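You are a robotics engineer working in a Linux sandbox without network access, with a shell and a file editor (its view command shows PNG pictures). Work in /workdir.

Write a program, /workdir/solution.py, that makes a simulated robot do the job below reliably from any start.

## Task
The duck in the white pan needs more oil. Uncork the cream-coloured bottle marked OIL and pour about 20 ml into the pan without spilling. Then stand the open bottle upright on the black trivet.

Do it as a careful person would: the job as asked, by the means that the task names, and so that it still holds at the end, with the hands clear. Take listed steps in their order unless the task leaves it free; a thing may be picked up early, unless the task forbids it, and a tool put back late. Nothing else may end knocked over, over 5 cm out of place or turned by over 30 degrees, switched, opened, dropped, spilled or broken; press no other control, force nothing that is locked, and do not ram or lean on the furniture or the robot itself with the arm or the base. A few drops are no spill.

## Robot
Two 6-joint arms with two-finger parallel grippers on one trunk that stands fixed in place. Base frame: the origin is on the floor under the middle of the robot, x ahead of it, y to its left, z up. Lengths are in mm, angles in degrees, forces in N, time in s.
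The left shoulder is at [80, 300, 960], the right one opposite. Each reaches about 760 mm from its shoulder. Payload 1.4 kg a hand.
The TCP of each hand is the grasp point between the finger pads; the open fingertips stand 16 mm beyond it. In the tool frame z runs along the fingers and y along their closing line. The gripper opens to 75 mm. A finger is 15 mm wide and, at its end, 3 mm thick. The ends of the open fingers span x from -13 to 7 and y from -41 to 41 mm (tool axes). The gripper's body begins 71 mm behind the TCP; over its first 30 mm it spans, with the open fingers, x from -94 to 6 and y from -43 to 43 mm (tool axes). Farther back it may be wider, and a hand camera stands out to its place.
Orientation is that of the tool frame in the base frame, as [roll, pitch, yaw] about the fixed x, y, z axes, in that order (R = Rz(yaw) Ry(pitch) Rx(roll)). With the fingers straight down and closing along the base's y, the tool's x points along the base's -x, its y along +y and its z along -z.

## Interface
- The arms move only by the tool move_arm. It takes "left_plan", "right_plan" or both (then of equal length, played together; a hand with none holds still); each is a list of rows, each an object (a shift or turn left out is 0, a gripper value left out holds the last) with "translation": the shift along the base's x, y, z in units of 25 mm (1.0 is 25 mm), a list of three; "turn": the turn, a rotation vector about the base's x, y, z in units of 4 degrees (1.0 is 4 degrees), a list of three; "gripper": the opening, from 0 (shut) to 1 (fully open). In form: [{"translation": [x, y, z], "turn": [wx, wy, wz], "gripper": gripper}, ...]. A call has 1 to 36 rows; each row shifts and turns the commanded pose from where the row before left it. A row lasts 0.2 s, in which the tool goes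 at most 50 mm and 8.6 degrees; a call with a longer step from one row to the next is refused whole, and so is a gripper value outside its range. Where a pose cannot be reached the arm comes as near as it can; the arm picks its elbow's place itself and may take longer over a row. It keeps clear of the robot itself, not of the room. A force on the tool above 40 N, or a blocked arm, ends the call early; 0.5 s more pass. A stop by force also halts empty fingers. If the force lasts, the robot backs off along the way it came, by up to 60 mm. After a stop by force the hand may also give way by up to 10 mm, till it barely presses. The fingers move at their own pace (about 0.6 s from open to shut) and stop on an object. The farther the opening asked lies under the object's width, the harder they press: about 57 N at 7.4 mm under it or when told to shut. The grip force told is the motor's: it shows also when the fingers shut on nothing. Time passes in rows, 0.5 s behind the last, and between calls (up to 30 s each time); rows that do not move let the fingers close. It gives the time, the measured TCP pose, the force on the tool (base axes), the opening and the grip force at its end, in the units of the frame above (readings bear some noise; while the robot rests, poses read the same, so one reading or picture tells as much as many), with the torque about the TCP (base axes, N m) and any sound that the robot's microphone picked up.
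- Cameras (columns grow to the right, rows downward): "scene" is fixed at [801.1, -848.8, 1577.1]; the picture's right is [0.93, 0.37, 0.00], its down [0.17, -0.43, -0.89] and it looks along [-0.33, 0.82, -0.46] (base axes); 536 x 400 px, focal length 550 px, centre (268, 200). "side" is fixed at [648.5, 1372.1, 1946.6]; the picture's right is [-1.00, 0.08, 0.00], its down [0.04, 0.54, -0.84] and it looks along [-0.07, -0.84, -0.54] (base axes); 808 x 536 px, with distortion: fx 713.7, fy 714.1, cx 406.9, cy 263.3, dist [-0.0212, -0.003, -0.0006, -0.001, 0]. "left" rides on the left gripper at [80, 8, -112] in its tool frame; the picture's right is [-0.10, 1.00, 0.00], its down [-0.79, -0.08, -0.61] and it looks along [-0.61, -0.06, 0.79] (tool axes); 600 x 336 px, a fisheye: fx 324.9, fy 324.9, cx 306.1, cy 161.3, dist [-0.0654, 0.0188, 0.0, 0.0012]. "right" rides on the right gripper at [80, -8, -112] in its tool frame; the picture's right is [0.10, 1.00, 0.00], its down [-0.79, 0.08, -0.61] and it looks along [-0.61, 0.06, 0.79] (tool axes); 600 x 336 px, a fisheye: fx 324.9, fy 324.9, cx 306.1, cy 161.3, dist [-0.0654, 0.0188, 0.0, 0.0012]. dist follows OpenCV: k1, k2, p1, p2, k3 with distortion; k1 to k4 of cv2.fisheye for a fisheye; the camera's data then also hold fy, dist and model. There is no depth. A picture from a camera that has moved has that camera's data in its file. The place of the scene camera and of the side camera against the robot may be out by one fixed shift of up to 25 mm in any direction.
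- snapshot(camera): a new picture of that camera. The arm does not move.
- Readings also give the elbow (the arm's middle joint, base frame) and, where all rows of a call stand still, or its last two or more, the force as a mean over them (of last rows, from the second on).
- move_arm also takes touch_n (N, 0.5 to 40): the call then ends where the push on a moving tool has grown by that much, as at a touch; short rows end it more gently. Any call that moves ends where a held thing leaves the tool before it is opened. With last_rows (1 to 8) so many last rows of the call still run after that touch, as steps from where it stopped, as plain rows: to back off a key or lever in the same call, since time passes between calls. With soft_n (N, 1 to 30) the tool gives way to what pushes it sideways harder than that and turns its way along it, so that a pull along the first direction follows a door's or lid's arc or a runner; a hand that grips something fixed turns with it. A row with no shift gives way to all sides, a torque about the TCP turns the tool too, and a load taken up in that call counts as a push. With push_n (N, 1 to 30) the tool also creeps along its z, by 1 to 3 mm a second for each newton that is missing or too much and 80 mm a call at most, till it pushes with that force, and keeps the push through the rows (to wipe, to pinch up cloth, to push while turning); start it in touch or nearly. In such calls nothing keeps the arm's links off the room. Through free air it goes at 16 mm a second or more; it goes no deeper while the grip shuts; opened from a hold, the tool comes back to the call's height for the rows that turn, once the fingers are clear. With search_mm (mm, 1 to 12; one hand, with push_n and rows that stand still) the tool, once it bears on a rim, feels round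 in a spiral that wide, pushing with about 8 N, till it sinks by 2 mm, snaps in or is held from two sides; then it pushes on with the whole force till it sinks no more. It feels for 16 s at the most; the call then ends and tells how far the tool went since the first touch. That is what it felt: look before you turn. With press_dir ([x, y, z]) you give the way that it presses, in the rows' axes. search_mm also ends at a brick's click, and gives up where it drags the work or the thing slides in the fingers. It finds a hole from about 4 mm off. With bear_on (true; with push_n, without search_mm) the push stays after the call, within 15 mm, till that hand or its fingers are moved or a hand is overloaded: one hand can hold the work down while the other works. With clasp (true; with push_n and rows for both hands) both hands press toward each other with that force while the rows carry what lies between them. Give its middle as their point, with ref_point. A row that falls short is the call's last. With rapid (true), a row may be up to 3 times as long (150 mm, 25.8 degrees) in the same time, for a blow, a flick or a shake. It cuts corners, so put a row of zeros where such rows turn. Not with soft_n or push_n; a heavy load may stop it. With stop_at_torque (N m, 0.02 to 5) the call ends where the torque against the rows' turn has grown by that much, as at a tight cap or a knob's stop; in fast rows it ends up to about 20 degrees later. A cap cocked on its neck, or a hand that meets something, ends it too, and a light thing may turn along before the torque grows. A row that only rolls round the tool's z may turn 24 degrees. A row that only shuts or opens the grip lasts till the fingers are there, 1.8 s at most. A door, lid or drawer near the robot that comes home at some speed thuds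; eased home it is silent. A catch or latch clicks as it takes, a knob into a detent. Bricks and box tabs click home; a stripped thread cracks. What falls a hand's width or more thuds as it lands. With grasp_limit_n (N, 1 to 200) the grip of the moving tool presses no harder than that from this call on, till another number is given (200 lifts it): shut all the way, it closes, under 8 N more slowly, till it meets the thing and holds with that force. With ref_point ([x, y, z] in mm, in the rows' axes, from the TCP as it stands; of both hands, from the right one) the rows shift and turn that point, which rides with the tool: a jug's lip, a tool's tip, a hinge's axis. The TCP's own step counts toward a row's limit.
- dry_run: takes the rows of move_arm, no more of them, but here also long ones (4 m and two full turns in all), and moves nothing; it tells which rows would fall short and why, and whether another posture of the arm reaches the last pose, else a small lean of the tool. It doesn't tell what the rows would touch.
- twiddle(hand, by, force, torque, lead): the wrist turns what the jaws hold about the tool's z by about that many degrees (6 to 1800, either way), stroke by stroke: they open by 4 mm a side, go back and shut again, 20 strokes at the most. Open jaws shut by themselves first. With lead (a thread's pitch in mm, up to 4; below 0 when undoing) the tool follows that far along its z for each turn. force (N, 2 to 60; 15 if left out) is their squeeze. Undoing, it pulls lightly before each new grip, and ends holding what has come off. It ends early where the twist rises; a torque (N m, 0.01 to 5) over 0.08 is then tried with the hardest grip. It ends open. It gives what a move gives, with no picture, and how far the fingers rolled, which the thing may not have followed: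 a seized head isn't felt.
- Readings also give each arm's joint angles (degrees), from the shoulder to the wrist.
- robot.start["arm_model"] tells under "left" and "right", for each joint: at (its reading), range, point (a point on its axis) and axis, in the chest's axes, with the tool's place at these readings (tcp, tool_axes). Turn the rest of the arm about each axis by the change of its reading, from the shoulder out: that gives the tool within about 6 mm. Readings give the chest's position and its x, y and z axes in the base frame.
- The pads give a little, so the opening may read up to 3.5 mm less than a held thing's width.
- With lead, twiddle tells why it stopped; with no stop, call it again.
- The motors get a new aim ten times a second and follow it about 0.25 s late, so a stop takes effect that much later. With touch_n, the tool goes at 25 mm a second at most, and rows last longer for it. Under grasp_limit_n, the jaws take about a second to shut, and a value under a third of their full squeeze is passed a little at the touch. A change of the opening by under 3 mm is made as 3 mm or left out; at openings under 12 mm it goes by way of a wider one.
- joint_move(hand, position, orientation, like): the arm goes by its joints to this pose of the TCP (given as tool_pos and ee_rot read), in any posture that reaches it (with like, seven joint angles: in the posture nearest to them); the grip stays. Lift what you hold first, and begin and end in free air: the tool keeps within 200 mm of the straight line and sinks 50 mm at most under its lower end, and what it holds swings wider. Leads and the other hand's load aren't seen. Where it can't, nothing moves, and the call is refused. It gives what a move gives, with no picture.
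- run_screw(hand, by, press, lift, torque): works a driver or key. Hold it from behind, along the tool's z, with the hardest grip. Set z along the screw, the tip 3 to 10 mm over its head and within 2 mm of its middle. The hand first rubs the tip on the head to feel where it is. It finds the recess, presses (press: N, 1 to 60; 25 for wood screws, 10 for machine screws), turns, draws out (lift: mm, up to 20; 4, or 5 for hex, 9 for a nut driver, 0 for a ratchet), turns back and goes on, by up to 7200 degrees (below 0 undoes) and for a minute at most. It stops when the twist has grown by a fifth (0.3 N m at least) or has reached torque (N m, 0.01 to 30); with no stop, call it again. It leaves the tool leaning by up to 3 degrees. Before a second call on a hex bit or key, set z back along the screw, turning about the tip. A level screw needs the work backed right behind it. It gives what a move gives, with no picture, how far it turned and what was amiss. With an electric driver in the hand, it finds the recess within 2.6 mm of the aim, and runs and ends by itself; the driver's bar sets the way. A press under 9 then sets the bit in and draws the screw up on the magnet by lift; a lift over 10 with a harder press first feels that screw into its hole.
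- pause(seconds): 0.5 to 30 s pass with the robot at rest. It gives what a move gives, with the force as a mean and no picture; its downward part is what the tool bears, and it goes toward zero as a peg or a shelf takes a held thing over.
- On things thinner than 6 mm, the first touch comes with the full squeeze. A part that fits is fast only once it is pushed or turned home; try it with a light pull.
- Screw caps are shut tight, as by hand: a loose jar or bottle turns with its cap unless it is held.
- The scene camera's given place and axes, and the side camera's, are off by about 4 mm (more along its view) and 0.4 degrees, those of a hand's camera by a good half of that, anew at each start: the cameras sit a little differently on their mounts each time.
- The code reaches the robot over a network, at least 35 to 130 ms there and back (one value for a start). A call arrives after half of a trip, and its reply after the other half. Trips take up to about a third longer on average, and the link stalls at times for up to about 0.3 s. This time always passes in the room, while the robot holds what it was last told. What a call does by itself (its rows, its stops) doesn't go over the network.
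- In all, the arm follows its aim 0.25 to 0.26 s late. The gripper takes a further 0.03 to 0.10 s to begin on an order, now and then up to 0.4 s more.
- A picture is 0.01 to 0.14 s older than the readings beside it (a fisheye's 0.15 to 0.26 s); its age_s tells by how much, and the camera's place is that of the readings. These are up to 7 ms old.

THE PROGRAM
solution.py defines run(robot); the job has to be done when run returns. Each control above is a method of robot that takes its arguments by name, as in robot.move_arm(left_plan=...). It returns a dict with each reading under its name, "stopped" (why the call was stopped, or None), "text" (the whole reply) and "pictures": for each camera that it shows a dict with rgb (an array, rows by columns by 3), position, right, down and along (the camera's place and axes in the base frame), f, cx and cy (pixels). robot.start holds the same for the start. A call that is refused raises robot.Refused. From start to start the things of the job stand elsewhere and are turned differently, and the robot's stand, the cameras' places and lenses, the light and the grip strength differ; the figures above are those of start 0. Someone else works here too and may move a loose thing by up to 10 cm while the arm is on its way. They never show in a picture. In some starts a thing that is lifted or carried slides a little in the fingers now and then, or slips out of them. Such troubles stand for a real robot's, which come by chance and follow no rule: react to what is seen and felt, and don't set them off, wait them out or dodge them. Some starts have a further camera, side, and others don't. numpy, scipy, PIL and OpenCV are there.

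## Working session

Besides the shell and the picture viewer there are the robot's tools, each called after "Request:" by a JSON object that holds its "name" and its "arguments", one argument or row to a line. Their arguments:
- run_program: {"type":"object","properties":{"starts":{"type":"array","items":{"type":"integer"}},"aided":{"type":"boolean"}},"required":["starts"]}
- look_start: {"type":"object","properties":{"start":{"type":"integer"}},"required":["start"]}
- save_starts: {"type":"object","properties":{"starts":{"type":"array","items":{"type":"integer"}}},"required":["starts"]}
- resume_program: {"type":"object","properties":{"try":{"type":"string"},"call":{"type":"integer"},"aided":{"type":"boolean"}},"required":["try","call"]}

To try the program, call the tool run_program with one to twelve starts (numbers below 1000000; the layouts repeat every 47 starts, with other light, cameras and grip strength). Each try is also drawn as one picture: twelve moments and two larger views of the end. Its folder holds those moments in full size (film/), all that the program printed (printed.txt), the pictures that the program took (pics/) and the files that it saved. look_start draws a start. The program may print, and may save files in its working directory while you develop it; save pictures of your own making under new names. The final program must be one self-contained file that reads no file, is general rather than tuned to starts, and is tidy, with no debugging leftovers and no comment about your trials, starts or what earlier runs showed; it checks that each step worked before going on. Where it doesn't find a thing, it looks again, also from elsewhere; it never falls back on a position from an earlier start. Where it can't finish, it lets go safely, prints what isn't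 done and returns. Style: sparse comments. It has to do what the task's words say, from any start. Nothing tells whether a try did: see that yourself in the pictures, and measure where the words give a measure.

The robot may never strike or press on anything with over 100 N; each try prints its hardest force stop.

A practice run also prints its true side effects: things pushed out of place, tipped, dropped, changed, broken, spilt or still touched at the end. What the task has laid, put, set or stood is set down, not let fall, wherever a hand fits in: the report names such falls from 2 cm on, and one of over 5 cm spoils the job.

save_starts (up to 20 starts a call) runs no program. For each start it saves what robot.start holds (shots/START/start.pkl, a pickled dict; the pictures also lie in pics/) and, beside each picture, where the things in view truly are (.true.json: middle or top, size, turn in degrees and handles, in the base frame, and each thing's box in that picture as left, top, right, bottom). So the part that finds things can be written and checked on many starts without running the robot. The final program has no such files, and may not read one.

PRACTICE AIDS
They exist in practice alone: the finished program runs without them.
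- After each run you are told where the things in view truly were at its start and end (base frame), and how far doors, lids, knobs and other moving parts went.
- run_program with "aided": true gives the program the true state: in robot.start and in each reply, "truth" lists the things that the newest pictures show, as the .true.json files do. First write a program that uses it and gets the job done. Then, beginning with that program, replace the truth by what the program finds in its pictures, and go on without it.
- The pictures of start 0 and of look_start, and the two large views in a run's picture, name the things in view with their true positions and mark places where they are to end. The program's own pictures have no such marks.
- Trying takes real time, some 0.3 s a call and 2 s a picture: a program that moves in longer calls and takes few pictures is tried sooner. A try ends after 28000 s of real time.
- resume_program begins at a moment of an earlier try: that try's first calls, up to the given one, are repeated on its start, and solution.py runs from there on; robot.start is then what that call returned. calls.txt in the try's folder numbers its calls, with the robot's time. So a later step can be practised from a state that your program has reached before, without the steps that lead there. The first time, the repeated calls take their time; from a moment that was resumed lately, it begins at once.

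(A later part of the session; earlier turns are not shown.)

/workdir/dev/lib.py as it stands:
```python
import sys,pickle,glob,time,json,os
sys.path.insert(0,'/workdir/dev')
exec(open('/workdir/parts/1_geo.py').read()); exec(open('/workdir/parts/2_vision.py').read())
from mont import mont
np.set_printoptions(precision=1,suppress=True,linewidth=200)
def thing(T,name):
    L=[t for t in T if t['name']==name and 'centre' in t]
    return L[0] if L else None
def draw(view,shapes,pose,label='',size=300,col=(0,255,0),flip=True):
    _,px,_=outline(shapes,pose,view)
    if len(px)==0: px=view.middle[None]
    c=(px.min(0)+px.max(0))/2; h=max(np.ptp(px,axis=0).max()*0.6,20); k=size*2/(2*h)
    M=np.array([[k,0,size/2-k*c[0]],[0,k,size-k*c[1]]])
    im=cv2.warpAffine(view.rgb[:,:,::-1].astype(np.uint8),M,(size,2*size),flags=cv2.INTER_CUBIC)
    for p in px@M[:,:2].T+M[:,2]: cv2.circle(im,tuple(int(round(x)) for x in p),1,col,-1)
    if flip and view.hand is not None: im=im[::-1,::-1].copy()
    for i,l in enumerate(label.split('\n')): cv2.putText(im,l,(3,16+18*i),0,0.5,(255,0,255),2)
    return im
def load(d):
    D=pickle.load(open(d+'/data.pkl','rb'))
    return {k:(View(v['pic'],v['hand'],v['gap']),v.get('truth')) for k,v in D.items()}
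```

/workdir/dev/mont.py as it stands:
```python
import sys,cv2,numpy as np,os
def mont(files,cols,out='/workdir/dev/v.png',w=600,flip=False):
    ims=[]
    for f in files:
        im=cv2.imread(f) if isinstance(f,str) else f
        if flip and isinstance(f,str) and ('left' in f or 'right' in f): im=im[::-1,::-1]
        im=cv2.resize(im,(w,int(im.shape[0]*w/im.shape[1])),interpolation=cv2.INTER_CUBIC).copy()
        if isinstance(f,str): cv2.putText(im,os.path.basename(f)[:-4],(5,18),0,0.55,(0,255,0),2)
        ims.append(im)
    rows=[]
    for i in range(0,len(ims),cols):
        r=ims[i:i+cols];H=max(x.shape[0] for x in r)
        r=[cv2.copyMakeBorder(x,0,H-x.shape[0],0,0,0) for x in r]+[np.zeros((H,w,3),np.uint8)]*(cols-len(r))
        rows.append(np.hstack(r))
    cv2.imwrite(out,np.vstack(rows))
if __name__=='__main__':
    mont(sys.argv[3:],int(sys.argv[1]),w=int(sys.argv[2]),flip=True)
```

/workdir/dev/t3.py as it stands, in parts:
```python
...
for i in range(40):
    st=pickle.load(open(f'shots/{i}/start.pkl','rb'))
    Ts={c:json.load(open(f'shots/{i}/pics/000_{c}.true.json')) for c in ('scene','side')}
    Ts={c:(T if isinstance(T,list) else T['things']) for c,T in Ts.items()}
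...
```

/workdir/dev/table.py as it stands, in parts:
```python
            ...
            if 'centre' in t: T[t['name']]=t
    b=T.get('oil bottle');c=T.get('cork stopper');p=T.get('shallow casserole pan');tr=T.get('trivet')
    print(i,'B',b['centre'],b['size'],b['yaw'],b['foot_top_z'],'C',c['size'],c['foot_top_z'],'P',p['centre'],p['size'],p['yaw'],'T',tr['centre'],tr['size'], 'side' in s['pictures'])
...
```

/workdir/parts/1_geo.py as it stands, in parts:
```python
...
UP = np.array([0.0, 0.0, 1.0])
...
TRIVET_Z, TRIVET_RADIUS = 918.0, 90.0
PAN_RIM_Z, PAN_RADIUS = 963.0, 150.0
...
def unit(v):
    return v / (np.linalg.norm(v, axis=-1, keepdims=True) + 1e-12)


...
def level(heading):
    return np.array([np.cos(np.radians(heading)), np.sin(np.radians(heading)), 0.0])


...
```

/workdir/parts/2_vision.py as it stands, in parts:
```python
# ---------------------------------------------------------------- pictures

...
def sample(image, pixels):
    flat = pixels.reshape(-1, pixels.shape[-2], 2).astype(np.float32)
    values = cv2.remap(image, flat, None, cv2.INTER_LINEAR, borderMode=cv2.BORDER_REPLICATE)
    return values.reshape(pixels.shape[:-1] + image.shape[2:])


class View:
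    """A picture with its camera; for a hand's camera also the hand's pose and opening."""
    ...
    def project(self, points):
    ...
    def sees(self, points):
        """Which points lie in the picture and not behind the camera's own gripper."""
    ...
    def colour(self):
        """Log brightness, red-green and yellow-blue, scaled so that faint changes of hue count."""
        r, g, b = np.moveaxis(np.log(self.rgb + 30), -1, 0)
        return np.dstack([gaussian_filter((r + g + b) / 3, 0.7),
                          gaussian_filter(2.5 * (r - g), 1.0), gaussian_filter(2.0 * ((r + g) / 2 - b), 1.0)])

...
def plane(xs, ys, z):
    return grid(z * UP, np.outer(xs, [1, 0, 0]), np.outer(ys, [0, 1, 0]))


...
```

View /workdir/dev/v.png

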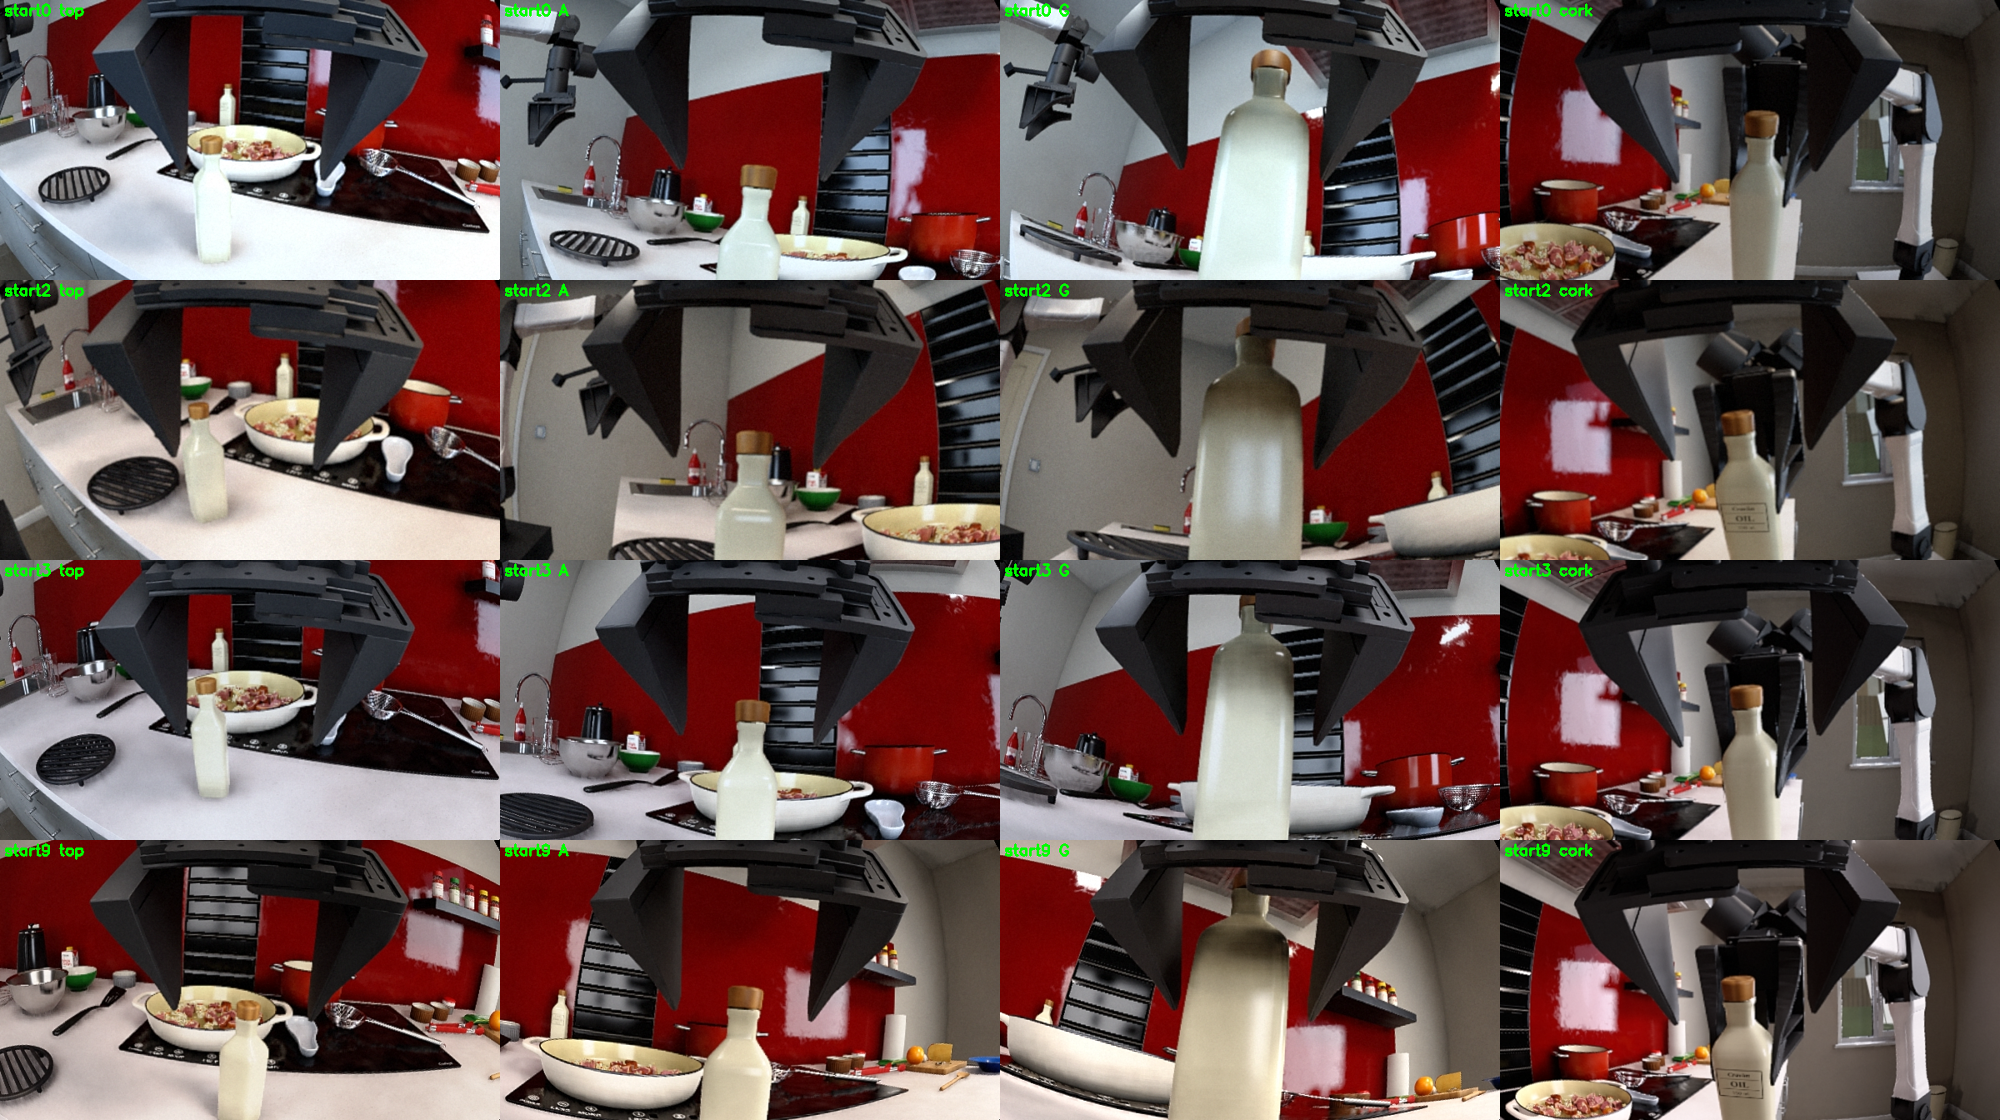

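View /workdir/start0/pics/000_scene.png

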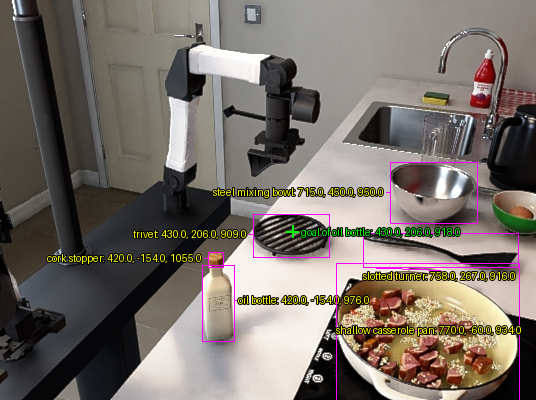

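```bash
cd /workdir; cat >> parts/2_vision.py <<'E'
# ---------------------------------------------------------------- the trivet and the pan

def find_disc(view, feature, radius, skirt, places):
    """The score (0 to 1) and the middle of the level disc that the feature fills best, among the places."""
    spokes = np.array([level(angle) for angle in range(0, 360, 10)])
    scores = []
    for chunk in np.array_split(places, len(places) // 2000 + 1):
        middle = chunk[:, None]
        hem = np.clip(2 * (unit((view.eye - middle) * [1, 1, 0]) * spokes).sum(-1, keepdims=True), 0, 1) * skirt * UP
        contrast = sum(np.clip(sample(feature, view.project(middle + (1 - band) * radius * spokes))
                               - sample(feature, view.project(middle + (1 + band) * radius * spokes - hem)), -0.5, 1)
                       for band in (0.05, 0.14)) / 2
        seen = view.sees(middle + radius * spokes)
        scores.append((contrast * seen).sum(1) / np.maximum(seen.sum(1), 0.6 * len(spokes)))
    scores = np.concatenate(scores)
    weights = np.maximum(scores - scores.max() + 0.03, 0) * (np.linalg.norm(places - places[scores.argmax()], axis=1) < 40)
    return scores.max(), weights @ places / weights.sum()


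def find_round(view, feature, radius, skirt, region):
    """A hand's camera is placed less surely, so there the distance is judged by the size."""
    places = region.reshape(-1, 3)
    for scales in [(1,)] if view.hand is None else [(0.8, 0.9, 1, 1.12, 1.25)]:
        score, middle = find_disc(view, feature, radius, skirt, np.vstack([view.eye + s * (places - view.eye) for s in scales]))
    steps = np.arange(-15, 16, 3.0)
    places = (middle + plane(steps, steps, 0)).reshape(-1, 3)
    scales = [1] if view.hand is None else np.linspace(0.9, 1.1, 11)
    return find_disc(view, feature, radius, skirt, np.vstack([view.eye + s * (places - view.eye) for s in scales]))


def find_trivet(view):
    darkness = -gaussian_filter(view.colour[..., 0], 0.7) / 0.8
    return find_round(view, darkness, TRIVET_RADIUS, 14, plane(np.arange(330, 660, 10), np.arange(-400, 500, 10), TRIVET_Z))


def find_pan(view):
    r, g, b = np.moveaxis(gaussian_filter(view.rgb, (1, 1, 0)), -1, 0)
    creaminess = (np.minimum(r, g) - b) / (np.maximum(r, g) + 60) / 0.1
    return find_round(view, creaminess, PAN_RADIUS, 0, plane(np.arange(600, 1000, 12), np.arange(-450, 300, 12), PAN_RIM_Z))


E
cat > dev/t4.py <<'E'
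from lib import *
def ring(im,v,c,R,col):
    for p in v.project(c+R*np.array([level(a) for a in range(0,360,6)])): cv2.circle(im,tuple(int(round(x)) for x in p),1,col,-1)
ims=[]
for i in range(40):
    st=pickle.load(open(f'shots/{i}/start.pkl','rb'))
    Ts={c:json.load(open(f'shots/{i}/pics/000_{c}.true.json')) for c in ('scene','side')}
    Ts={c:(T if isinstance(T,list) else T['things']) for c,T in Ts.items()}
    row=f'{i:2} '
    for c in ('scene','side'):
        v=View(st['pictures'][c]); im=v.rgb[:,:,::-1].astype(np.uint8).copy(); bad=False
        for name,f,R in (('trivet',find_trivet,90),('shallow casserole pan',find_pan,150)):
            b=thing(Ts['scene']+Ts['side'],name); t=time.time(); sc,p=f(v); e=p[:2]-b['centre'][:2]
            row+=f'| {c} {name[:3]} {sc:.2f} {e[0]:4.0f} {e[1]:4.0f} {time.time()-t:.1f}s {"BAD" if np.hypot(*e)>40 else "   "}'
            ring(im,v,p,R,(0,255,0)); bad|=np.hypot(*e)>40 or sc<.45
        if bad: cv2.putText(im,f'{i} {c}',(5,20),0,.7,(255,0,255),2); ims.append(im)
    print(row,flush=True)
if ims: mont(ims[:20],4,w=500)
E
python dev/t4.py
```

```text
 0 | scene tri 0.95   10  -15 0.0s    | scene sha 0.92    4  -12 0.0s    | side tri 0.74   15   23 0.0s    | side sha 0.88   10   20 0.0s    
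 1 | scene tri 0.81   -2   16 0.0s    | scene sha 0.87   -5   16 0.0s    | side tri 0.79  -12    2 0.0s    | side sha 0.91  -11    5 0.0s    
 2 | scene tri 0.44  230 -299 0.0s BAD| scene sha 0.94  -28   11 0.0s    | side tri 0.86  -11    5 0.0s    | side sha 0.97  -17    9 0.0s    
 3 | scene tri 0.61   -5   -8 0.0s    | scene sha 0.90    1   -9 0.0s    | side tri 0.85   -2  -19 0.0s    | side sha 0.93   -8  -16 0.0s    
 4 | scene tri 0.77    2  -10 0.0s    | scene sha 0.88    0  -14 0.0s    | side tri 0.93  -18  -20 0.0s    | side sha 0.91  -15  -18 0.0s    
 5 | scene tri 0.92   -6  -12 0.0s    | scene sha 0.93   -7   -9 0.0s    | side tri 0.75   14    2 0.0s    | side sha 0.95    8    0 0.0s    
 6 | scene tri 0.88   -5   16 0.0s    | scene sha 0.89  -12    7 0.0s    | side tri 0.78   -3    6 0.0s    | side sha 0.97  -15    5 0.0s    
 7 | scene tri 0.85    1   14 0.0s    | scene sha 0.85   -7   17 0.0s    | side tri 0.92    2  -12 0.0s    | side sha 0.92   -6   -4 0.0s    
 8 | scene tri 0.92    8    7 0.0s    | scene sha 0.91   12    9 0.0s    | side tri 0.84   15    8 0.0s    | side sha 0.91   11    1 0.0s    
 9 | scene tri 0.77   -1    3 0.0s    | scene sha 0.87   -9    6 0.0s    | side tri 0.72   -9   -7 0.0s    | side sha 0.94  -19   -9 0.0s    
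10 | scene tri 0.92    4   -3 0.0s    | scene sha 0.89    7   -0 0.0s    | side tri 0.81   17    0 0.0s    | side sha 0.92    8   -3 0.0s    
11 | scene tri 0.94   -3    3 0.0s    | scene sha 0.97   -5    7 0.0s    | side tri 0.84    9   19 0.0s    | side sha 0.94    1   16 0.0s    
12 | scene tri 0.96  -13  -30 0.0s    | scene sha 0.92  -15  -26 0.0s    | side tri 0.88   15   -3 0.0s    | side sha 0.95   10   -2 0.0s    
13 | scene tri 0.70    5    9 0.0s    | scene sha 0.90   -4    7 0.0s    | side tri 0.79   -3    2 0.0s    | side sha 0.90  -10    7 0.0s    
14 | scene tri 0.99    3   -7 0.0s    | scene sha 0.91    1   -1 0.0s    | side tri 0.84   11    6 0.0s    | side sha 0.97    4    6 0.0s    
15 | scene tri 0.84    3   34 0.0s    | scene sha 0.88   -3   35 0.0s    | side tri 0.79   -6    8 0.0s    | side sha 0.98  -11    8 0.0s    
16 | scene tri 0.73   -6  -26 0.0s    | scene sha 0.90  -11  -19 0.0s    | side tri 0.95  -16   -6 0.0s    | side sha 0.92  -18    0 0.0s    
17 | scene tri 0.97    3   -1 0.0s    | scene sha 0.90    2    3 0.0s    | side tri 0.79   17    0 0.0s    | side sha 0.92   10    2 0.0s    
18 | scene tri 0.80  -17    5 0.0s    | scene sha 0.94  -20    8 0.0s    | side tri 0.97  -11  -12 0.0s    | side sha 0.95  -17   -8 0.0s    
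19 | scene tri 0.95    6  -14 0.0s    | scene sha 0.85    7  -12 0.0s    | side tri 0.93  -10  -27 0.0s    | side sha 0.83  -10  -23 0.0s    
20 | scene tri 0.98   -2    8 0.0s    | scene sha 0.93   -3   12 0.0s    | side tri 0.88    2   18 0.0s    | side sha 0.97   -0   16 0.0s    
21 | scene tri 0.91    6  -20 0.0s    | scene sha 0.96    3  -14 0.0s    | side tri 0.88    8  -12 0.0s    | side sha 0.96    1  -10 0.0s    
22 | scene tri 0.84    8   10 0.0s    | scene sha 0.93    5    4 0.0s    | side tri 0.87   15    6 0.0s    | side sha 0.97   12    6 0.0s    
23 | scene tri 0.94    2  -10 0.0s    | scene sha 0.91   -0   -5 0.0s    | side tri 0.76   16    9 0.0s    | side sha 0.96    6    7 0.0s    
24 | scene tri 0.88    3   30 0.0s    | scene sha 0.88   -3   39 0.0s    | side tri 0.77  -11  -18 0.0s    | side sha 0.91  -11   -7 0.0s    
25 | scene tri 0.86   -2    7 0.0s    | scene sha 0.95   -4   10 0.0s    | side tri 0.61    8   22 0.0s    | side sha 0.95    5   22 0.0s    
26 | scene tri 0.95  -10   15 0.0s    | scene sha 0.95  -11   17 0.0s    | side tri 0.96   -1   13 0.0s    | side sha 0.96   -6   16 0.0s    
27 | scene tri 0.95    1  -26 0.0s    | scene sha 0.92   -3  -20 0.0s    | side tri 0.75   10   -1 0.0s    | side sha 0.94    3   -7 0.0s    
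28 | scene tri 0.79   -8  -13 0.0s    | scene sha 0.94   -9   -8 0.0s    | side tri 0.87    5   19 0.0s    | side sha 0.91    0   17 0.0s    
29 | scene tri 0.86   11   27 0.0s    | scene sha 0.91   12   22 0.0s    | side tri 0.94   -0    8 0.0s    | side sha 0.93   -3    8 0.0s    
30 | scene tri 0.45  -34  240 0.0s BAD| scene sha 0.93    1   20 0.0s    | side tri 0.90    1   17 0.0s    | side sha 0.94   -1   18 0.0s    
31 | scene tri 0.91    3   33 0.0s    | scene sha 0.85   -2   38 0.0s    | side tri 0.83   -1   11 0.0s    | side sha 0.98   -6   11 0.0s    
32 | scene tri 0.76   19   27 0.0s    | scene sha 0.85   15   27 0.0s    | side tri 0.84   18   24 0.0s    | side sha 0.90   11   23 0.0s    
33 | scene tri 0.96    6  -21 0.0s    | scene sha 0.96    3  -13 0.0s    | side tri 0.95    9   -4 0.0s    | side sha 0.95    2   -4 0.0s    
34 | scene tri 0.96   11  -39 0.0s BAD| scene sha 0.90    9  -32 0.0s    | side tri 0.77   23    9 0.0s    | side sha 0.92   14   12 0.0s    
35 | scene tri 0.74   14   14 0.0s    | scene sha 0.94   10   14 0.0s    | side tri 0.88   11   -7 0.0s    | side sha 0.93    5    0 0.0s    
36 | scene tri 0.98   15   -5 0.0s    | scene sha 0.91   15   -2 0.0s    | side tri 0.69   11    1 0.0s    | side sha 0.96    6   -3 0.0s    
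37 | scene tri 0.94    8  -19 0.0s    | scene sha 0.89    4  -10 0.0s    | side tri 0.83   11    5 0.0s    | side sha 0.91    7    2 0.0s    
38 | scene tri 0.91    8   14 0.0s    | scene sha 0.95    6   10 0.0s    | side tri 0.97    5    0 0.0s    | side sha 0.91    5    4 0.0s    
39 | scene tri 0.88    1   18 0.0s    | scene sha 0.94   -6   17 0.0s    | side tri 0.94  -19    2 0.0s    | side sha 0.92  -19    7 0.0s    
```

```bash
cd /workdir; cp dev/v.png dev/v1.png; cat > dev/t5.py <<'E'
from lib import *
def ring(im,v,c,R,col):
    for p in v.project(c+R*np.array([level(a) for a in range(0,360,6)])): cv2.circle(im,tuple(int(round(x)) for x in p),1,col,-1)
ims=[]
for d in sorted(glob.glob('runs/013*')):
    D=load(d); T=sum((t for v,t in D.values()),[])
    for c in ('top','survey','scene'):
        v=D[c][0]; im=v.rgb[:,:,::-1].astype(np.uint8).copy(); row=d[-7:]+' '+c
        for name,f,R in (('trivet',find_trivet,90),('shallow casserole pan',find_pan,150)):
            b=thing(T,name); t=time.time(); sc,p=f(v); e=p-np.r_[b['centre'][:2],918 if R==90 else 963]
            row+=f'| {name[:3]} {sc:.2f} {e} {time.time()-t:.1f}s'
            ring(im,v,p,R,(0,255,0))
        print(row); ims.append(im if v.hand is None else im[::-1,::-1])
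mont(ims,3,w=560)
E
python dev/t5.py
```

```text
_start0 top| tri 0.90 [-11.8  -6.3 -24.5] 0.4s| sha 0.67 [ 20.5   0.9 -44.9] 0.3s
_start0 survey| tri 0.94 [16.1 -5.7 30.6] 0.4s| sha 0.20 [ 290.4 -263.9  -76.3] 0.3s
_start0 scene| tri 0.92 [ 11.3 -16.8  -0. ] 0.0s| sha 0.93 [  4.2 -12.1   0. ] 0.0s
start12 top| tri 0.95 [  4.4 -13.7 -11.1] 0.3s| sha 0.73 [ 11.4 -12.6  -2.6] 0.2s
start12 survey| tri 0.99 [12.7  6.4  9.8] 0.3s| sha 0.34 [280.8 -90.4 -74.9] 0.3s
start12 scene| tri 0.65 [-14.1 -28.4   0. ] 0.0s| sha 0.92 [-15.6 -25.7   0. ] 0.0s
_start2 top| tri 0.99 [  4.9  -5.2 -16.4] 0.3s| sha 0.71 [ 6.  -6.1  5. ] 0.2s
_start2 survey| tri 0.96 [15.4  6.9 -1. ] 0.3s| sha 0.40 [ 200.7 -491.7  -77.3] 0.2s
_start2 scene| tri 0.48 [  63.  -157.7    0. ] 0.0s| sha 0.91 [-27.8  10.4   0. ] 0.0s
_start3 top| tri 1.00 [ 12.3  -4.1 -23. ] 0.3s| sha 0.69 [21.3 -9.4 -1.4] 0.2s
_start3 survey| tri 0.99 [-6.2 -4.1  2.9] 0.3s| sha 0.38 [188.4 -95.1 -69.4] 0.2s
_start3 scene| tri 0.88 [-4.6 -9.6 -0. ] 0.0s| sha 0.91 [ 1.9 -9.3  0. ] 0.0s
_start7 top| tri 0.94 [ 2.4 -8.4  7.7] 0.3s| sha 0.60 [-1.5  7.2 36.3] 0.2s
_start7 survey| tri 0.99 [ -5.8  -8.5 -13.8] 0.3s| sha 0.57 [-30.9  12.9 -12.4] 0.2s
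_start7 scene| tri 0.87 [ 0.5 13.1  0. ] 0.0s| sha 0.84 [-7.  16.9  0. ] 0.0s
_start9 top| tri 0.97 [ -8.2 -13.6  14. ] 0.3s| sha 0.86 [0.8 6.5 4.6] 0.2s
_start9 survey| tri 1.00 [6.4 2.2 0.3] 0.3s| sha 0.51 [-35.8  42.1  21.9] 0.2s
_start9 scene| tri 0.87 [-2.4  2.4  0. ] 0.0s| sha 0.86 [-8.4  5.5  0. ] 0.0s
```

View /workdir/dev/v1.png

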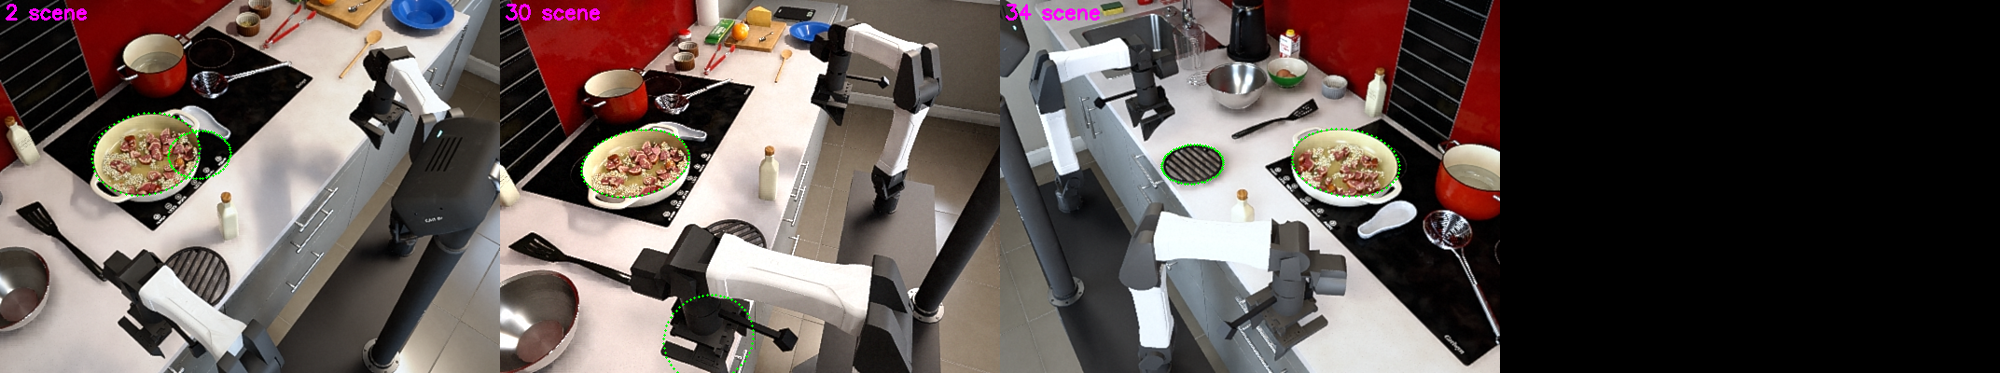

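View /workdir/dev/v.png

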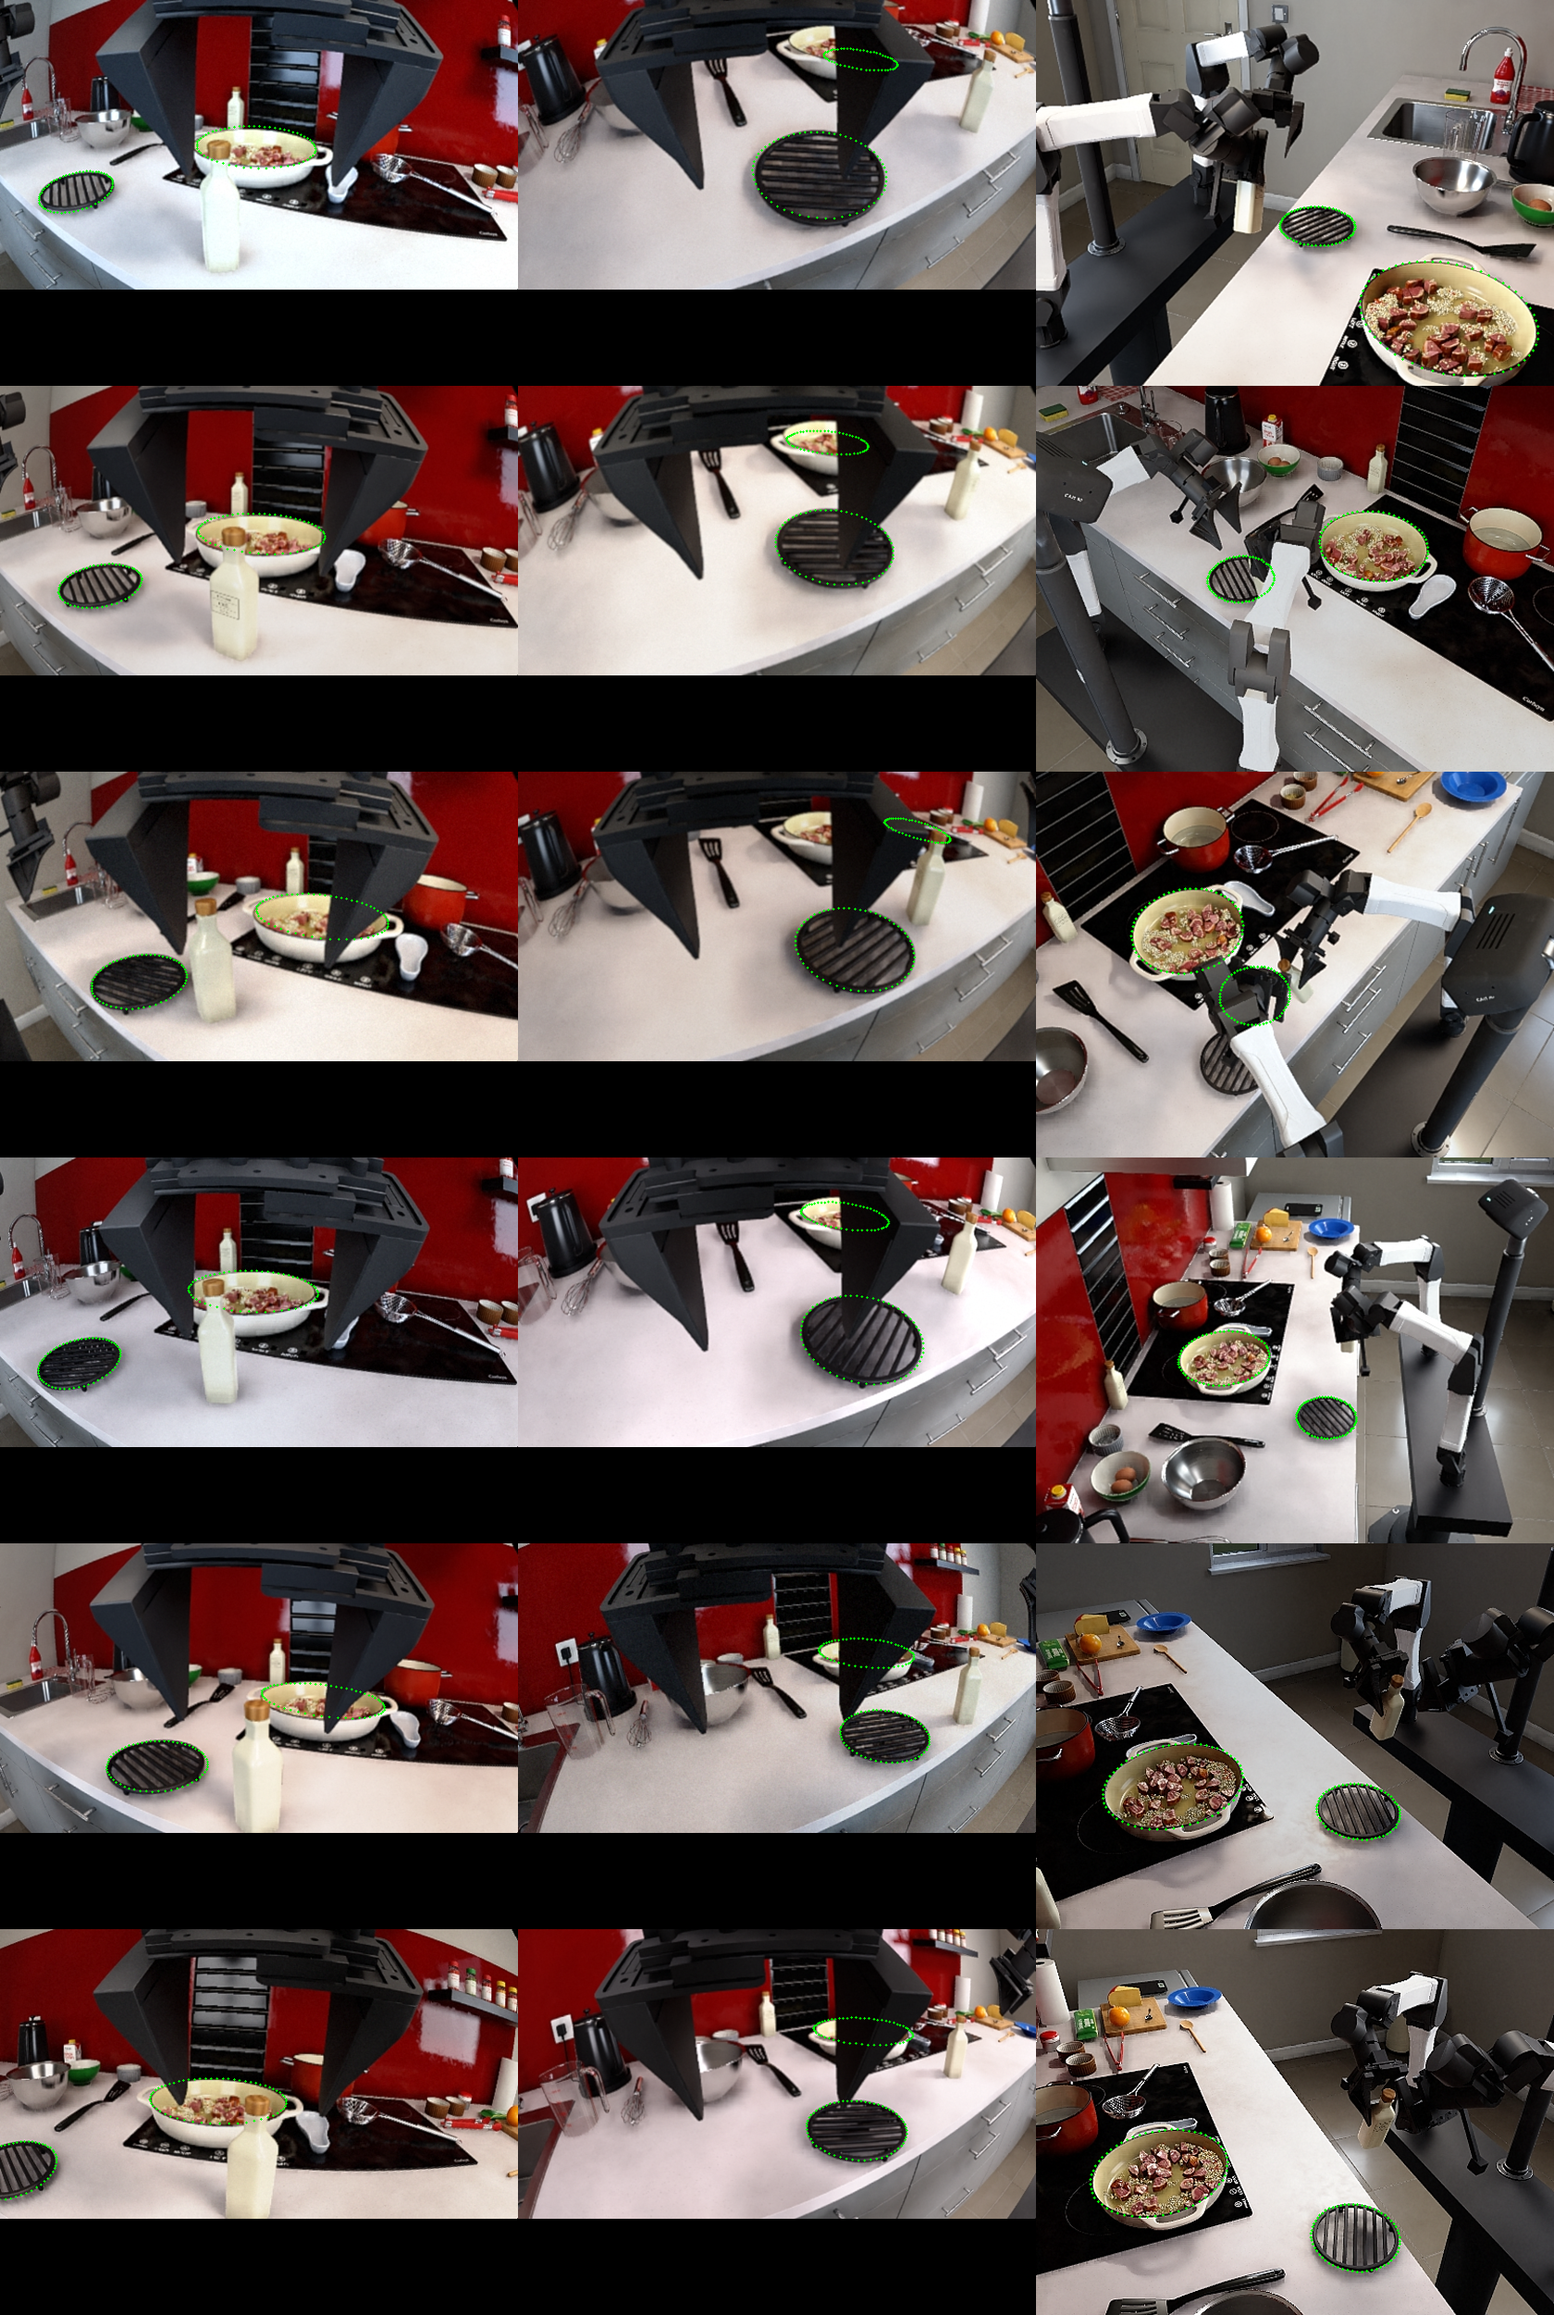

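```bash
cd /workdir; for r in 009 010 011 012; do echo == $r; ls runs/${r}_start1 runs/${r}_start1/pics | tr '\n' ' ' | cut -c1-900; echo; tail -n 30 runs/${r}_start1/printed.txt | cut -c1-200; done
```

```text
== 009
runs/009_start1: calls.txt film film.png pics printed.txt solution.py  runs/009_start1/pics: 068_left.json 068_left.png 069_side.json 069_side.png 070_scene.json 070_scene.png 073_left.json 073_left.png 075_left.json 075_left.png 078_left.json 078_left.png 080_left.json 080_left.png 082_left.json 082_left.png 084_left.json 084_left.png 087_left.json 087_left.png 089_left.json 089_left.png 091_left.json 091_left.png 093_left.json 093_left.png 096_left.json 096_left.png 098_left.json 098_left.png 100_left.json 100_left.png 101_side.json 101_side.png 102_scene.json 102_scene.png 103_right.json 103_right.png 105_left.json 105_left.png 

   TRUE [{'name': 'oil bottle', 'centre': [741.0, -194.0, 1028.0], 'size': [49.0, 43.0, 152.0], 'yaw': -69.0, 'tilt': 61, 'foot_top_z': [968.0, 1087.0]}]
go right 76.3 err [1.4 0.2 1.5] [-0.3 -0.4  0.4] F [-2.4, -0.3, -2.2] q [ 13.2  46.9   0.   70.9 -22.7  91.6 -63.7]
63
   TRUE [{'name': 'oil bottle', 'centre': [743.0, -195.0, 1035.0], 'size': [49.0, 43.0, 152.0], 'yaw': -70.0, 'tilt': 64, 'foot_top_z': [979.0, 1091.0]}]
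go right 77.7 err [ 1.3 -0.   1.9] [ 0.1 -0.3  0.1] F [1.1, -0.7, -0.6] q [ 13.2  46.9   0.   71.  -23.2  92.1 -66.2]
66
   TRUE [{'name': 'oil bottle', 'centre': [743.0, -197.0, 1039.0], 'size': [49.0, 43.0, 152.0], 'yaw': -71.0, 'tilt': 67, 'foot_top_z': [986.0, 1093.0]}]
go right 79.1 err [ 0.9 -0.2 -0.9] [ 0.2 -0.   0.3] F [1.9, -0.5, -0.8] q [ 13.2  46.8   0.   71.6 -24.2  92.1 -69.1]
69
   TRUE [{'name': 'oil bottle', 'centre': [743.0, -198.0, 1041.0], 'size': [49.0, 43.0, 152.0], 'yaw': -71.0, 'tilt': 70, 'foot_top_z': [991.0, 1091.0]}]
go right 80.5 err [ 0.6  0.  -0.7] [0.2 0.2 0.1] F [2.4, 0.8, -1.2] q [ 13.4  46.8   0.   71.7 -24.7  92.6 -72. ]
72
   TRUE [{'name': 'oil bottle', 'centre': [743.0, -199.0, 1045.0], 'size': [49.0, 43.0, 152.0], 'yaw': -70.0, 'tilt': 73, 'foot_top_z': [998.0, 1091.0]}]
go right 81.9 err [ 0.2 -0.2 -0.9] [-0.2 -0.   0.3] F [2.7, 0.2, -1.3] q [ 13.4  46.8   0.   72.2 -25.9  92.7 -75.4]
75
   TRUE [{'name': 'oil bottle', 'centre': [743.0, -200.0, 1049.0], 'size': [49.0, 43.0, 152.0], 'yaw': -71.0, 'tilt': 76, 'foot_top_z': [1006.0, 1091.0]}]
go right 83.3 err [0.4 0.  0.4] [-0.2 -0.1  0.2] F [0.4, -0.7, -1.1] q [ 13.5  46.8   0.   72.2 -26.5  93.1 -78.4]
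78
   TRUE [{'name': 'oil bottle', 'centre': [743.0, -200.0, 1054.0], 'size': [49.0, 43.0, 152.0], 'yaw': -72.0, 'tilt': 79, 'foot_top_z': [1015.0, 1093.0]}]
go right 84.7 err [ 0.2  0.1 -0.4] [-0.   0.2  0.3] F [-0.1, -0.2, -1.8] q [ 13.5  46.8   0.   72.4 -27.2  93.1 -81.1]
81
   TRUE [{'name': 'oil bottle', 'centre': [743.0, -200.0, 1058.0], 'size': [49.0, 43.0, 152.0], 'yaw': -72.0, 'tilt': 82, 'foot_top_z': [1022.0, 1093.0]}]
go right 86.1 err [0.5 0.4 3.1] [ 0.1 -0.3  0.4] F [0.9, -0.2, -1.5] q [ 13.6  46.9   0.   72.5 -28.5  93.1 -84.1]
84
   TRUE [{'name': 'oil bottle', 'centre': [743.0, -200.0, 1065.0], 'size': [49.0, 43.0, 152.0], 'yaw': -79.0, 'tilt': 85, 'foot_top_z': [1034.0, 1097.0]}]
go right 87.5 err [-0.1  0.2  2.3] [ 0.  -0.3  0.1] F [0.7, -0.6, -1.1] q [ 13.7  46.9   0.   72.8 -29.3  93.6 -87.1]
87
   TRUE [{'name': 'oil bottle', 'centre': [742.0, -200.0, 1069.0], 'size': [49.0, 43.0, 152.0], 'yaw': -90.0, 'tilt': 88, 'foot_top_z': [1041.0, 1097.0]}]
go right 90.3 err [ -4.5   2.  -19.7] [-2.2  2.6 -3.3] F [-3.7, 0.4, -5.9] q [ 14.2  45.8   0.   64.2  -7.8  93.5 -41.4]
[{'name': 'oil bottle', 'centre': [730.0, -175.0, 1027.0], 'size': [49.0, 43.0, 152.0], 'yaw': -70.0, 'tilt': 43, 'foot_top_z': [952.0, 1101.0]}, {'name': 'shallow casserole pan', 'centre': [770.0, -1
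== 010
runs/010_start1: calls.txt film film.png pics printed.txt solution.py  runs/010_start1/pics: 098_left.json 098_left.png 101_left.json 101_left.png 103_left.json 103_left.png 106_left.json 106_left.png 108_left.json 108_left.png 111_left.json 111_left.png 114_left.json 114_left.png 116_left.json 116_left.png 118_left.json 118_left.png 121_left.json 121_left.png 124_left.json 124_left.png 126_left.json 126_left.png 128_left.json 128_left.png 131_left.json 131_left.png 134_left.json 134_left.png 136_left.json 136_left.png 138_left.json 138_left.png 141_left.json 141_left.png 144_left.json 144_left.png 146_left.json 146_left.png 148_left.json 148_left.png 151_left.json 151_left.png 154_left.json 154_left.png 156_left.json 156_left.png 158_left.json 158_left.png 161_left.json 161_left.png 164_left.json 164_left.png 166_left.json 166_left.png 168_left.json 168_left.png 171_left.json 171_left.p

85 0 96.0
85 1 97.1
85 2 98.7
85 3 102.3
go right 104.1 err [-0.2 -0.4  1.9] [-0.1 -0.3 -0.1] F [0.9, -0.4, -2.2] q [ 13.8  46.9   0.   72.8 -29.2  93.8 -86.2]
86 0 104.1
86 1 105.2
86 2 106.8
86 3 110.4
go right 112.2 err [-0.1 -0.3  0.8] [-0.1 -0.1  0. ] F [-1.4, 0.0, -1.7] q [ 13.7  46.9   0.   72.9 -29.3  93.8 -87.2]
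87 0 112.2
87 1 113.3
87 2 114.9
87 3 118.5
go right 120.3 err [-0.3  0.1  0.7] [ 0.2 -0.3 -0. ] F [-1.8, 0.0, -0.9] q [ 13.8  47.    0.   73.  -29.9  93.8 -87.9]
88 0 120.3
88 1 121.4
88 2 123.1
88 3 126.7
go right 128.7 err [ 0.2 -0.3  0.5] [-0.2 -0.   0.3] F [-0.1, 0.2, -2.0] q [ 13.7  47.    0.   73.1 -30.   93.5 -90.2]
90 0 128.7
90 1 129.8
90 2 131.4
90 3 135.0
go right 137.0 err [0.1 0.1 0.3] [0.1 0.2 0.2] F [-6.8, -1.5, -1.4] q [ 13.8  47.    0.   73.1 -30.5  93.6 -92.9]
93 0 137.0
93 1 138.1
93 2 139.7
93 3 143.3
go right 147.1 err [ -2.9   2.  -13. ] [-2.1  2.2 -3.6] F [0.2, 0.9, -4.0] q [ 14.2  45.6   0.   58.8  -2.7  93.8 -41.4]
== 011
runs/011_start1: calls.txt film film.png pics printed.txt solution.py  runs/011_start1/pics: 099_left.json 099_left.png 107_left.json 107_left.png 111_left.json 111_left.png 113_left.json 113_left.png 115_left.json 115_left.png 118_left.json 118_left.png 123_left.json 123_left.png 124_side.json 124_side.png 125_scene.json 125_scene.png 

go right 85.9 err [-0.9  0.9 -8.5] [-0.6  0.2 -0.4] F [-1.8, -0.4, -3.8] q [ 13.7  46.8   0.   72.2 -25.6  93.7 -75.7]
go left 88.3 err [ 2.1 -2.9 -9.8] [1.2 0.7 0.1] F [2.8, -2.1, -0.2] q [ 45.   -0.2   0.  133.5 -26.9  96.9 -88.5]
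go left 89.3 err [-0.2 -0.   0.4] [-0.2 -0.4  0.1] F [2.3, -2.1, -1.1] q [ 44.9  -2.    0.  134.2 -27.4  96.8 -88.3]
go right 94.1 err [ 1.8  1.3 11.2] [-0.8 -0.8 -0.2] F [4.2, 2.0, -2.9] q [ 30.4  13.1   0.  122.8 -43.3 110.3 -75.4]
go right 96.2 err [-3.8 -1.8 12.7] [ 0.9 -1.2  0. ] F [-0.2, -0.3, 0.9] q [ 30.5  23.    0.  130.4 -62.6 110.3 -79.3]
go right 97.2 err [-1.5 -2.1 -5.1] [-0.6  0.4  0.1] F [0.1, -0.1, -4.0] q [ 30.3  25.4   0.  130.3 -62.9 110.  -79.7]
go right 98.2 err [-0.5  0.3 -3. ] [0.  0.6 0.2] F [-3.8, -1.2, -1.2] q [ 30.5  25.4   0.  129.8 -63.3 110.2 -83.3]
[{'name': 'oil bottle', 'centre': [539.0, -141.0, 984.0], 'size': [49.0, 43.0, 152.0], 'yaw': -71.0, 'tilt': 81, 'foot_top_z': [948.0, 1020.0]}]
go right 99.3 err [ 0.4 -0.2  0.7] [-0.2  0.1  0.3] F [-2.3, -1.2, -1.1] q [ 30.5  25.5   0.  129.8 -64.7 110.1 -88. ]
[{'name': 'oil bottle', 'centre': [539.0, -141.0, 984.0], 'size': [49.0, 43.0, 152.0], 'yaw': -71.0, 'tilt': 81, 'foot_top_z': [948.0, 1020.0]}]
88 0 99.3
88 1 101.4
88 2 103.5
88 3 105.6
[{'name': 'oil bottle', 'centre': [542.0, -141.0, 1001.0], 'size': [49.0, 43.0, 152.0], 'yaw': -104.0, 'tilt': 89, 'foot_top_z': [975.0, 1028.0]}]
go right 109.1 err [-0.4 -1.1 -3.5] [-0.5 -0.1 -1.3] F [2.7, 1.6, -6.5] q [ 30.5  25.3   0.  129.3 -60.2 111.1 -69.4]
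go right 112.6 err [-0.8  2.3 -3.1] [-1.6  3.3 -4.4] F [5.3, 2.2, -2.9] q [ 18.   -0.3   0.  115.   -9.1  90.5  -0.3]
== 012
runs/012_start1: calls.txt film film.png pics printed.txt solution.py  runs/012_start1/pics: 099_left.json 099_left.png 104_left.json 104_left.png 105_right.json 105_right.png 108_left.json 108_left.png 110_left.json 110_left.png 112_left.json 112_left.png 114_left.json 114_left.png 116_left.json 116_left.png 118_left.json 118_left.png 121_left.json 121_left.png 122_right.json 122_right.png 124_left.json 124_left.png 127_left.json 127_left.png 128_right.json 128_right.png 130_left.json 130_left.png 133_left.json 133_left.png 135_left.json 135_left.png 138_left.json 138_left.png 140_left.json 140_left.png 143_left.json 143_left.png 145_left.json 145_left.png 

go left 86.1 err [-2.3 -1.2 -0.1] [-0.1 -0.4 -0.1] F [-7.5, 5.3, -2.6] q [ 34.   50.1   0.   39.5  22.   86.3 -91.7]
go left 87.1 err [ 0.5  0.2 -0.8] [0.2 0.1 0. ] F [-9.4, 5.5, -4.0] q [ 33.7  51.8   0.   36.   24.5  86.1 -91.7]
go right 88.6 err [-1.4 -0.3  8.3] [ 0.2 -0.7  0. ] F [5.6, 1.8, -0.3] q [ 13.7  49.2   0.   76.3 -34.6  93.6 -82.1]
go right 89.6 err [-0.6  0.9 -0.1] [-0.  -0.1  0. ] F [0.7, -0.4, -0.3] q [ 13.8  49.9   0.   76.3 -34.6  93.6 -82.1]
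go right 90.4 err [-0.5  0.1 -0. ] [0.  0.1 0.1] F [1.7, -0.3, -1.0] q [ 13.7  49.9   0.   76.3 -34.9  93.6 -84.1]
go right 91.2 err [ 0.  -0.2 -2.5] [0.2 0.3 0.1] F [-2.6, -0.7, -0.8] q [ 13.7  50.1   0.   76.3 -35.   93.6 -84.3]
go right 92.0 err [ 0.1 -0.4 -2. ] [-0.2  0.2  0.1] F [-4.3, 0.0, -1.1] q [ 13.7  50.1   0.   76.3 -35.1  93.5 -85.2]
go right 92.8 err [-0.4  0.5 -1.3] [-0.1  0.1  0.1] F [-4.2, -1.5, -2.2] q [ 13.7  50.1   0.   76.3 -35.3  93.6 -85.7]
go right 93.7 err [-0.2  0.2 -1.7] [0.2 0.3 0.1] F [-2.4, -0.5, -1.8] q [ 13.7  50.1   0.   76.3 -35.3  93.6 -85.7]
go right 94.5 err [ 0.2 -0.2 -0.1] [-0.2 -0.1  0.1] F [-2.4, -1.7, -1.8] q [ 13.7  50.1   0.   76.3 -35.7  93.5 -86.7]
go right 95.5 err [ 0.9  0.2 -0.3] [ 0.1 -0.1  0.2] F [-9.4, -2.2, -2.5] q [ 13.7  50.4   0.   76.1 -36.6  93.5 -89.2]
go right 102.1 err [  0.8   0.6 -19.1] [-1.3  0.9 -1. ] F [-0.6, -0.7, -5.9] q [ 14.   49.2   0.   73.5 -29.1  94.8 -79.1]
0 102.1
1 107.7
2 113.3
3 118.9
4 124.5
5 130.1
```

```bash
cd /workdir; ls runs/012_start1/pics/*right.png runs/010_start1/pics/*right.png; python - <<'E'
import glob,sys,cv2
sys.path.insert(0,'dev')
from mont import mont
f=sorted(glob.glob('runs/012_start1/pics/*right.png'))+sorted(glob.glob('runs/010_start1/pics/*right.png'))[-3:]
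mont(f,3,w=660)
E
```

```text
runs/012_start1/pics/105_right.png
runs/012_start1/pics/122_right.png
runs/012_start1/pics/128_right.pngls: cannot access 'runs/010_start1/pics/*right.png': No such file or directory
```

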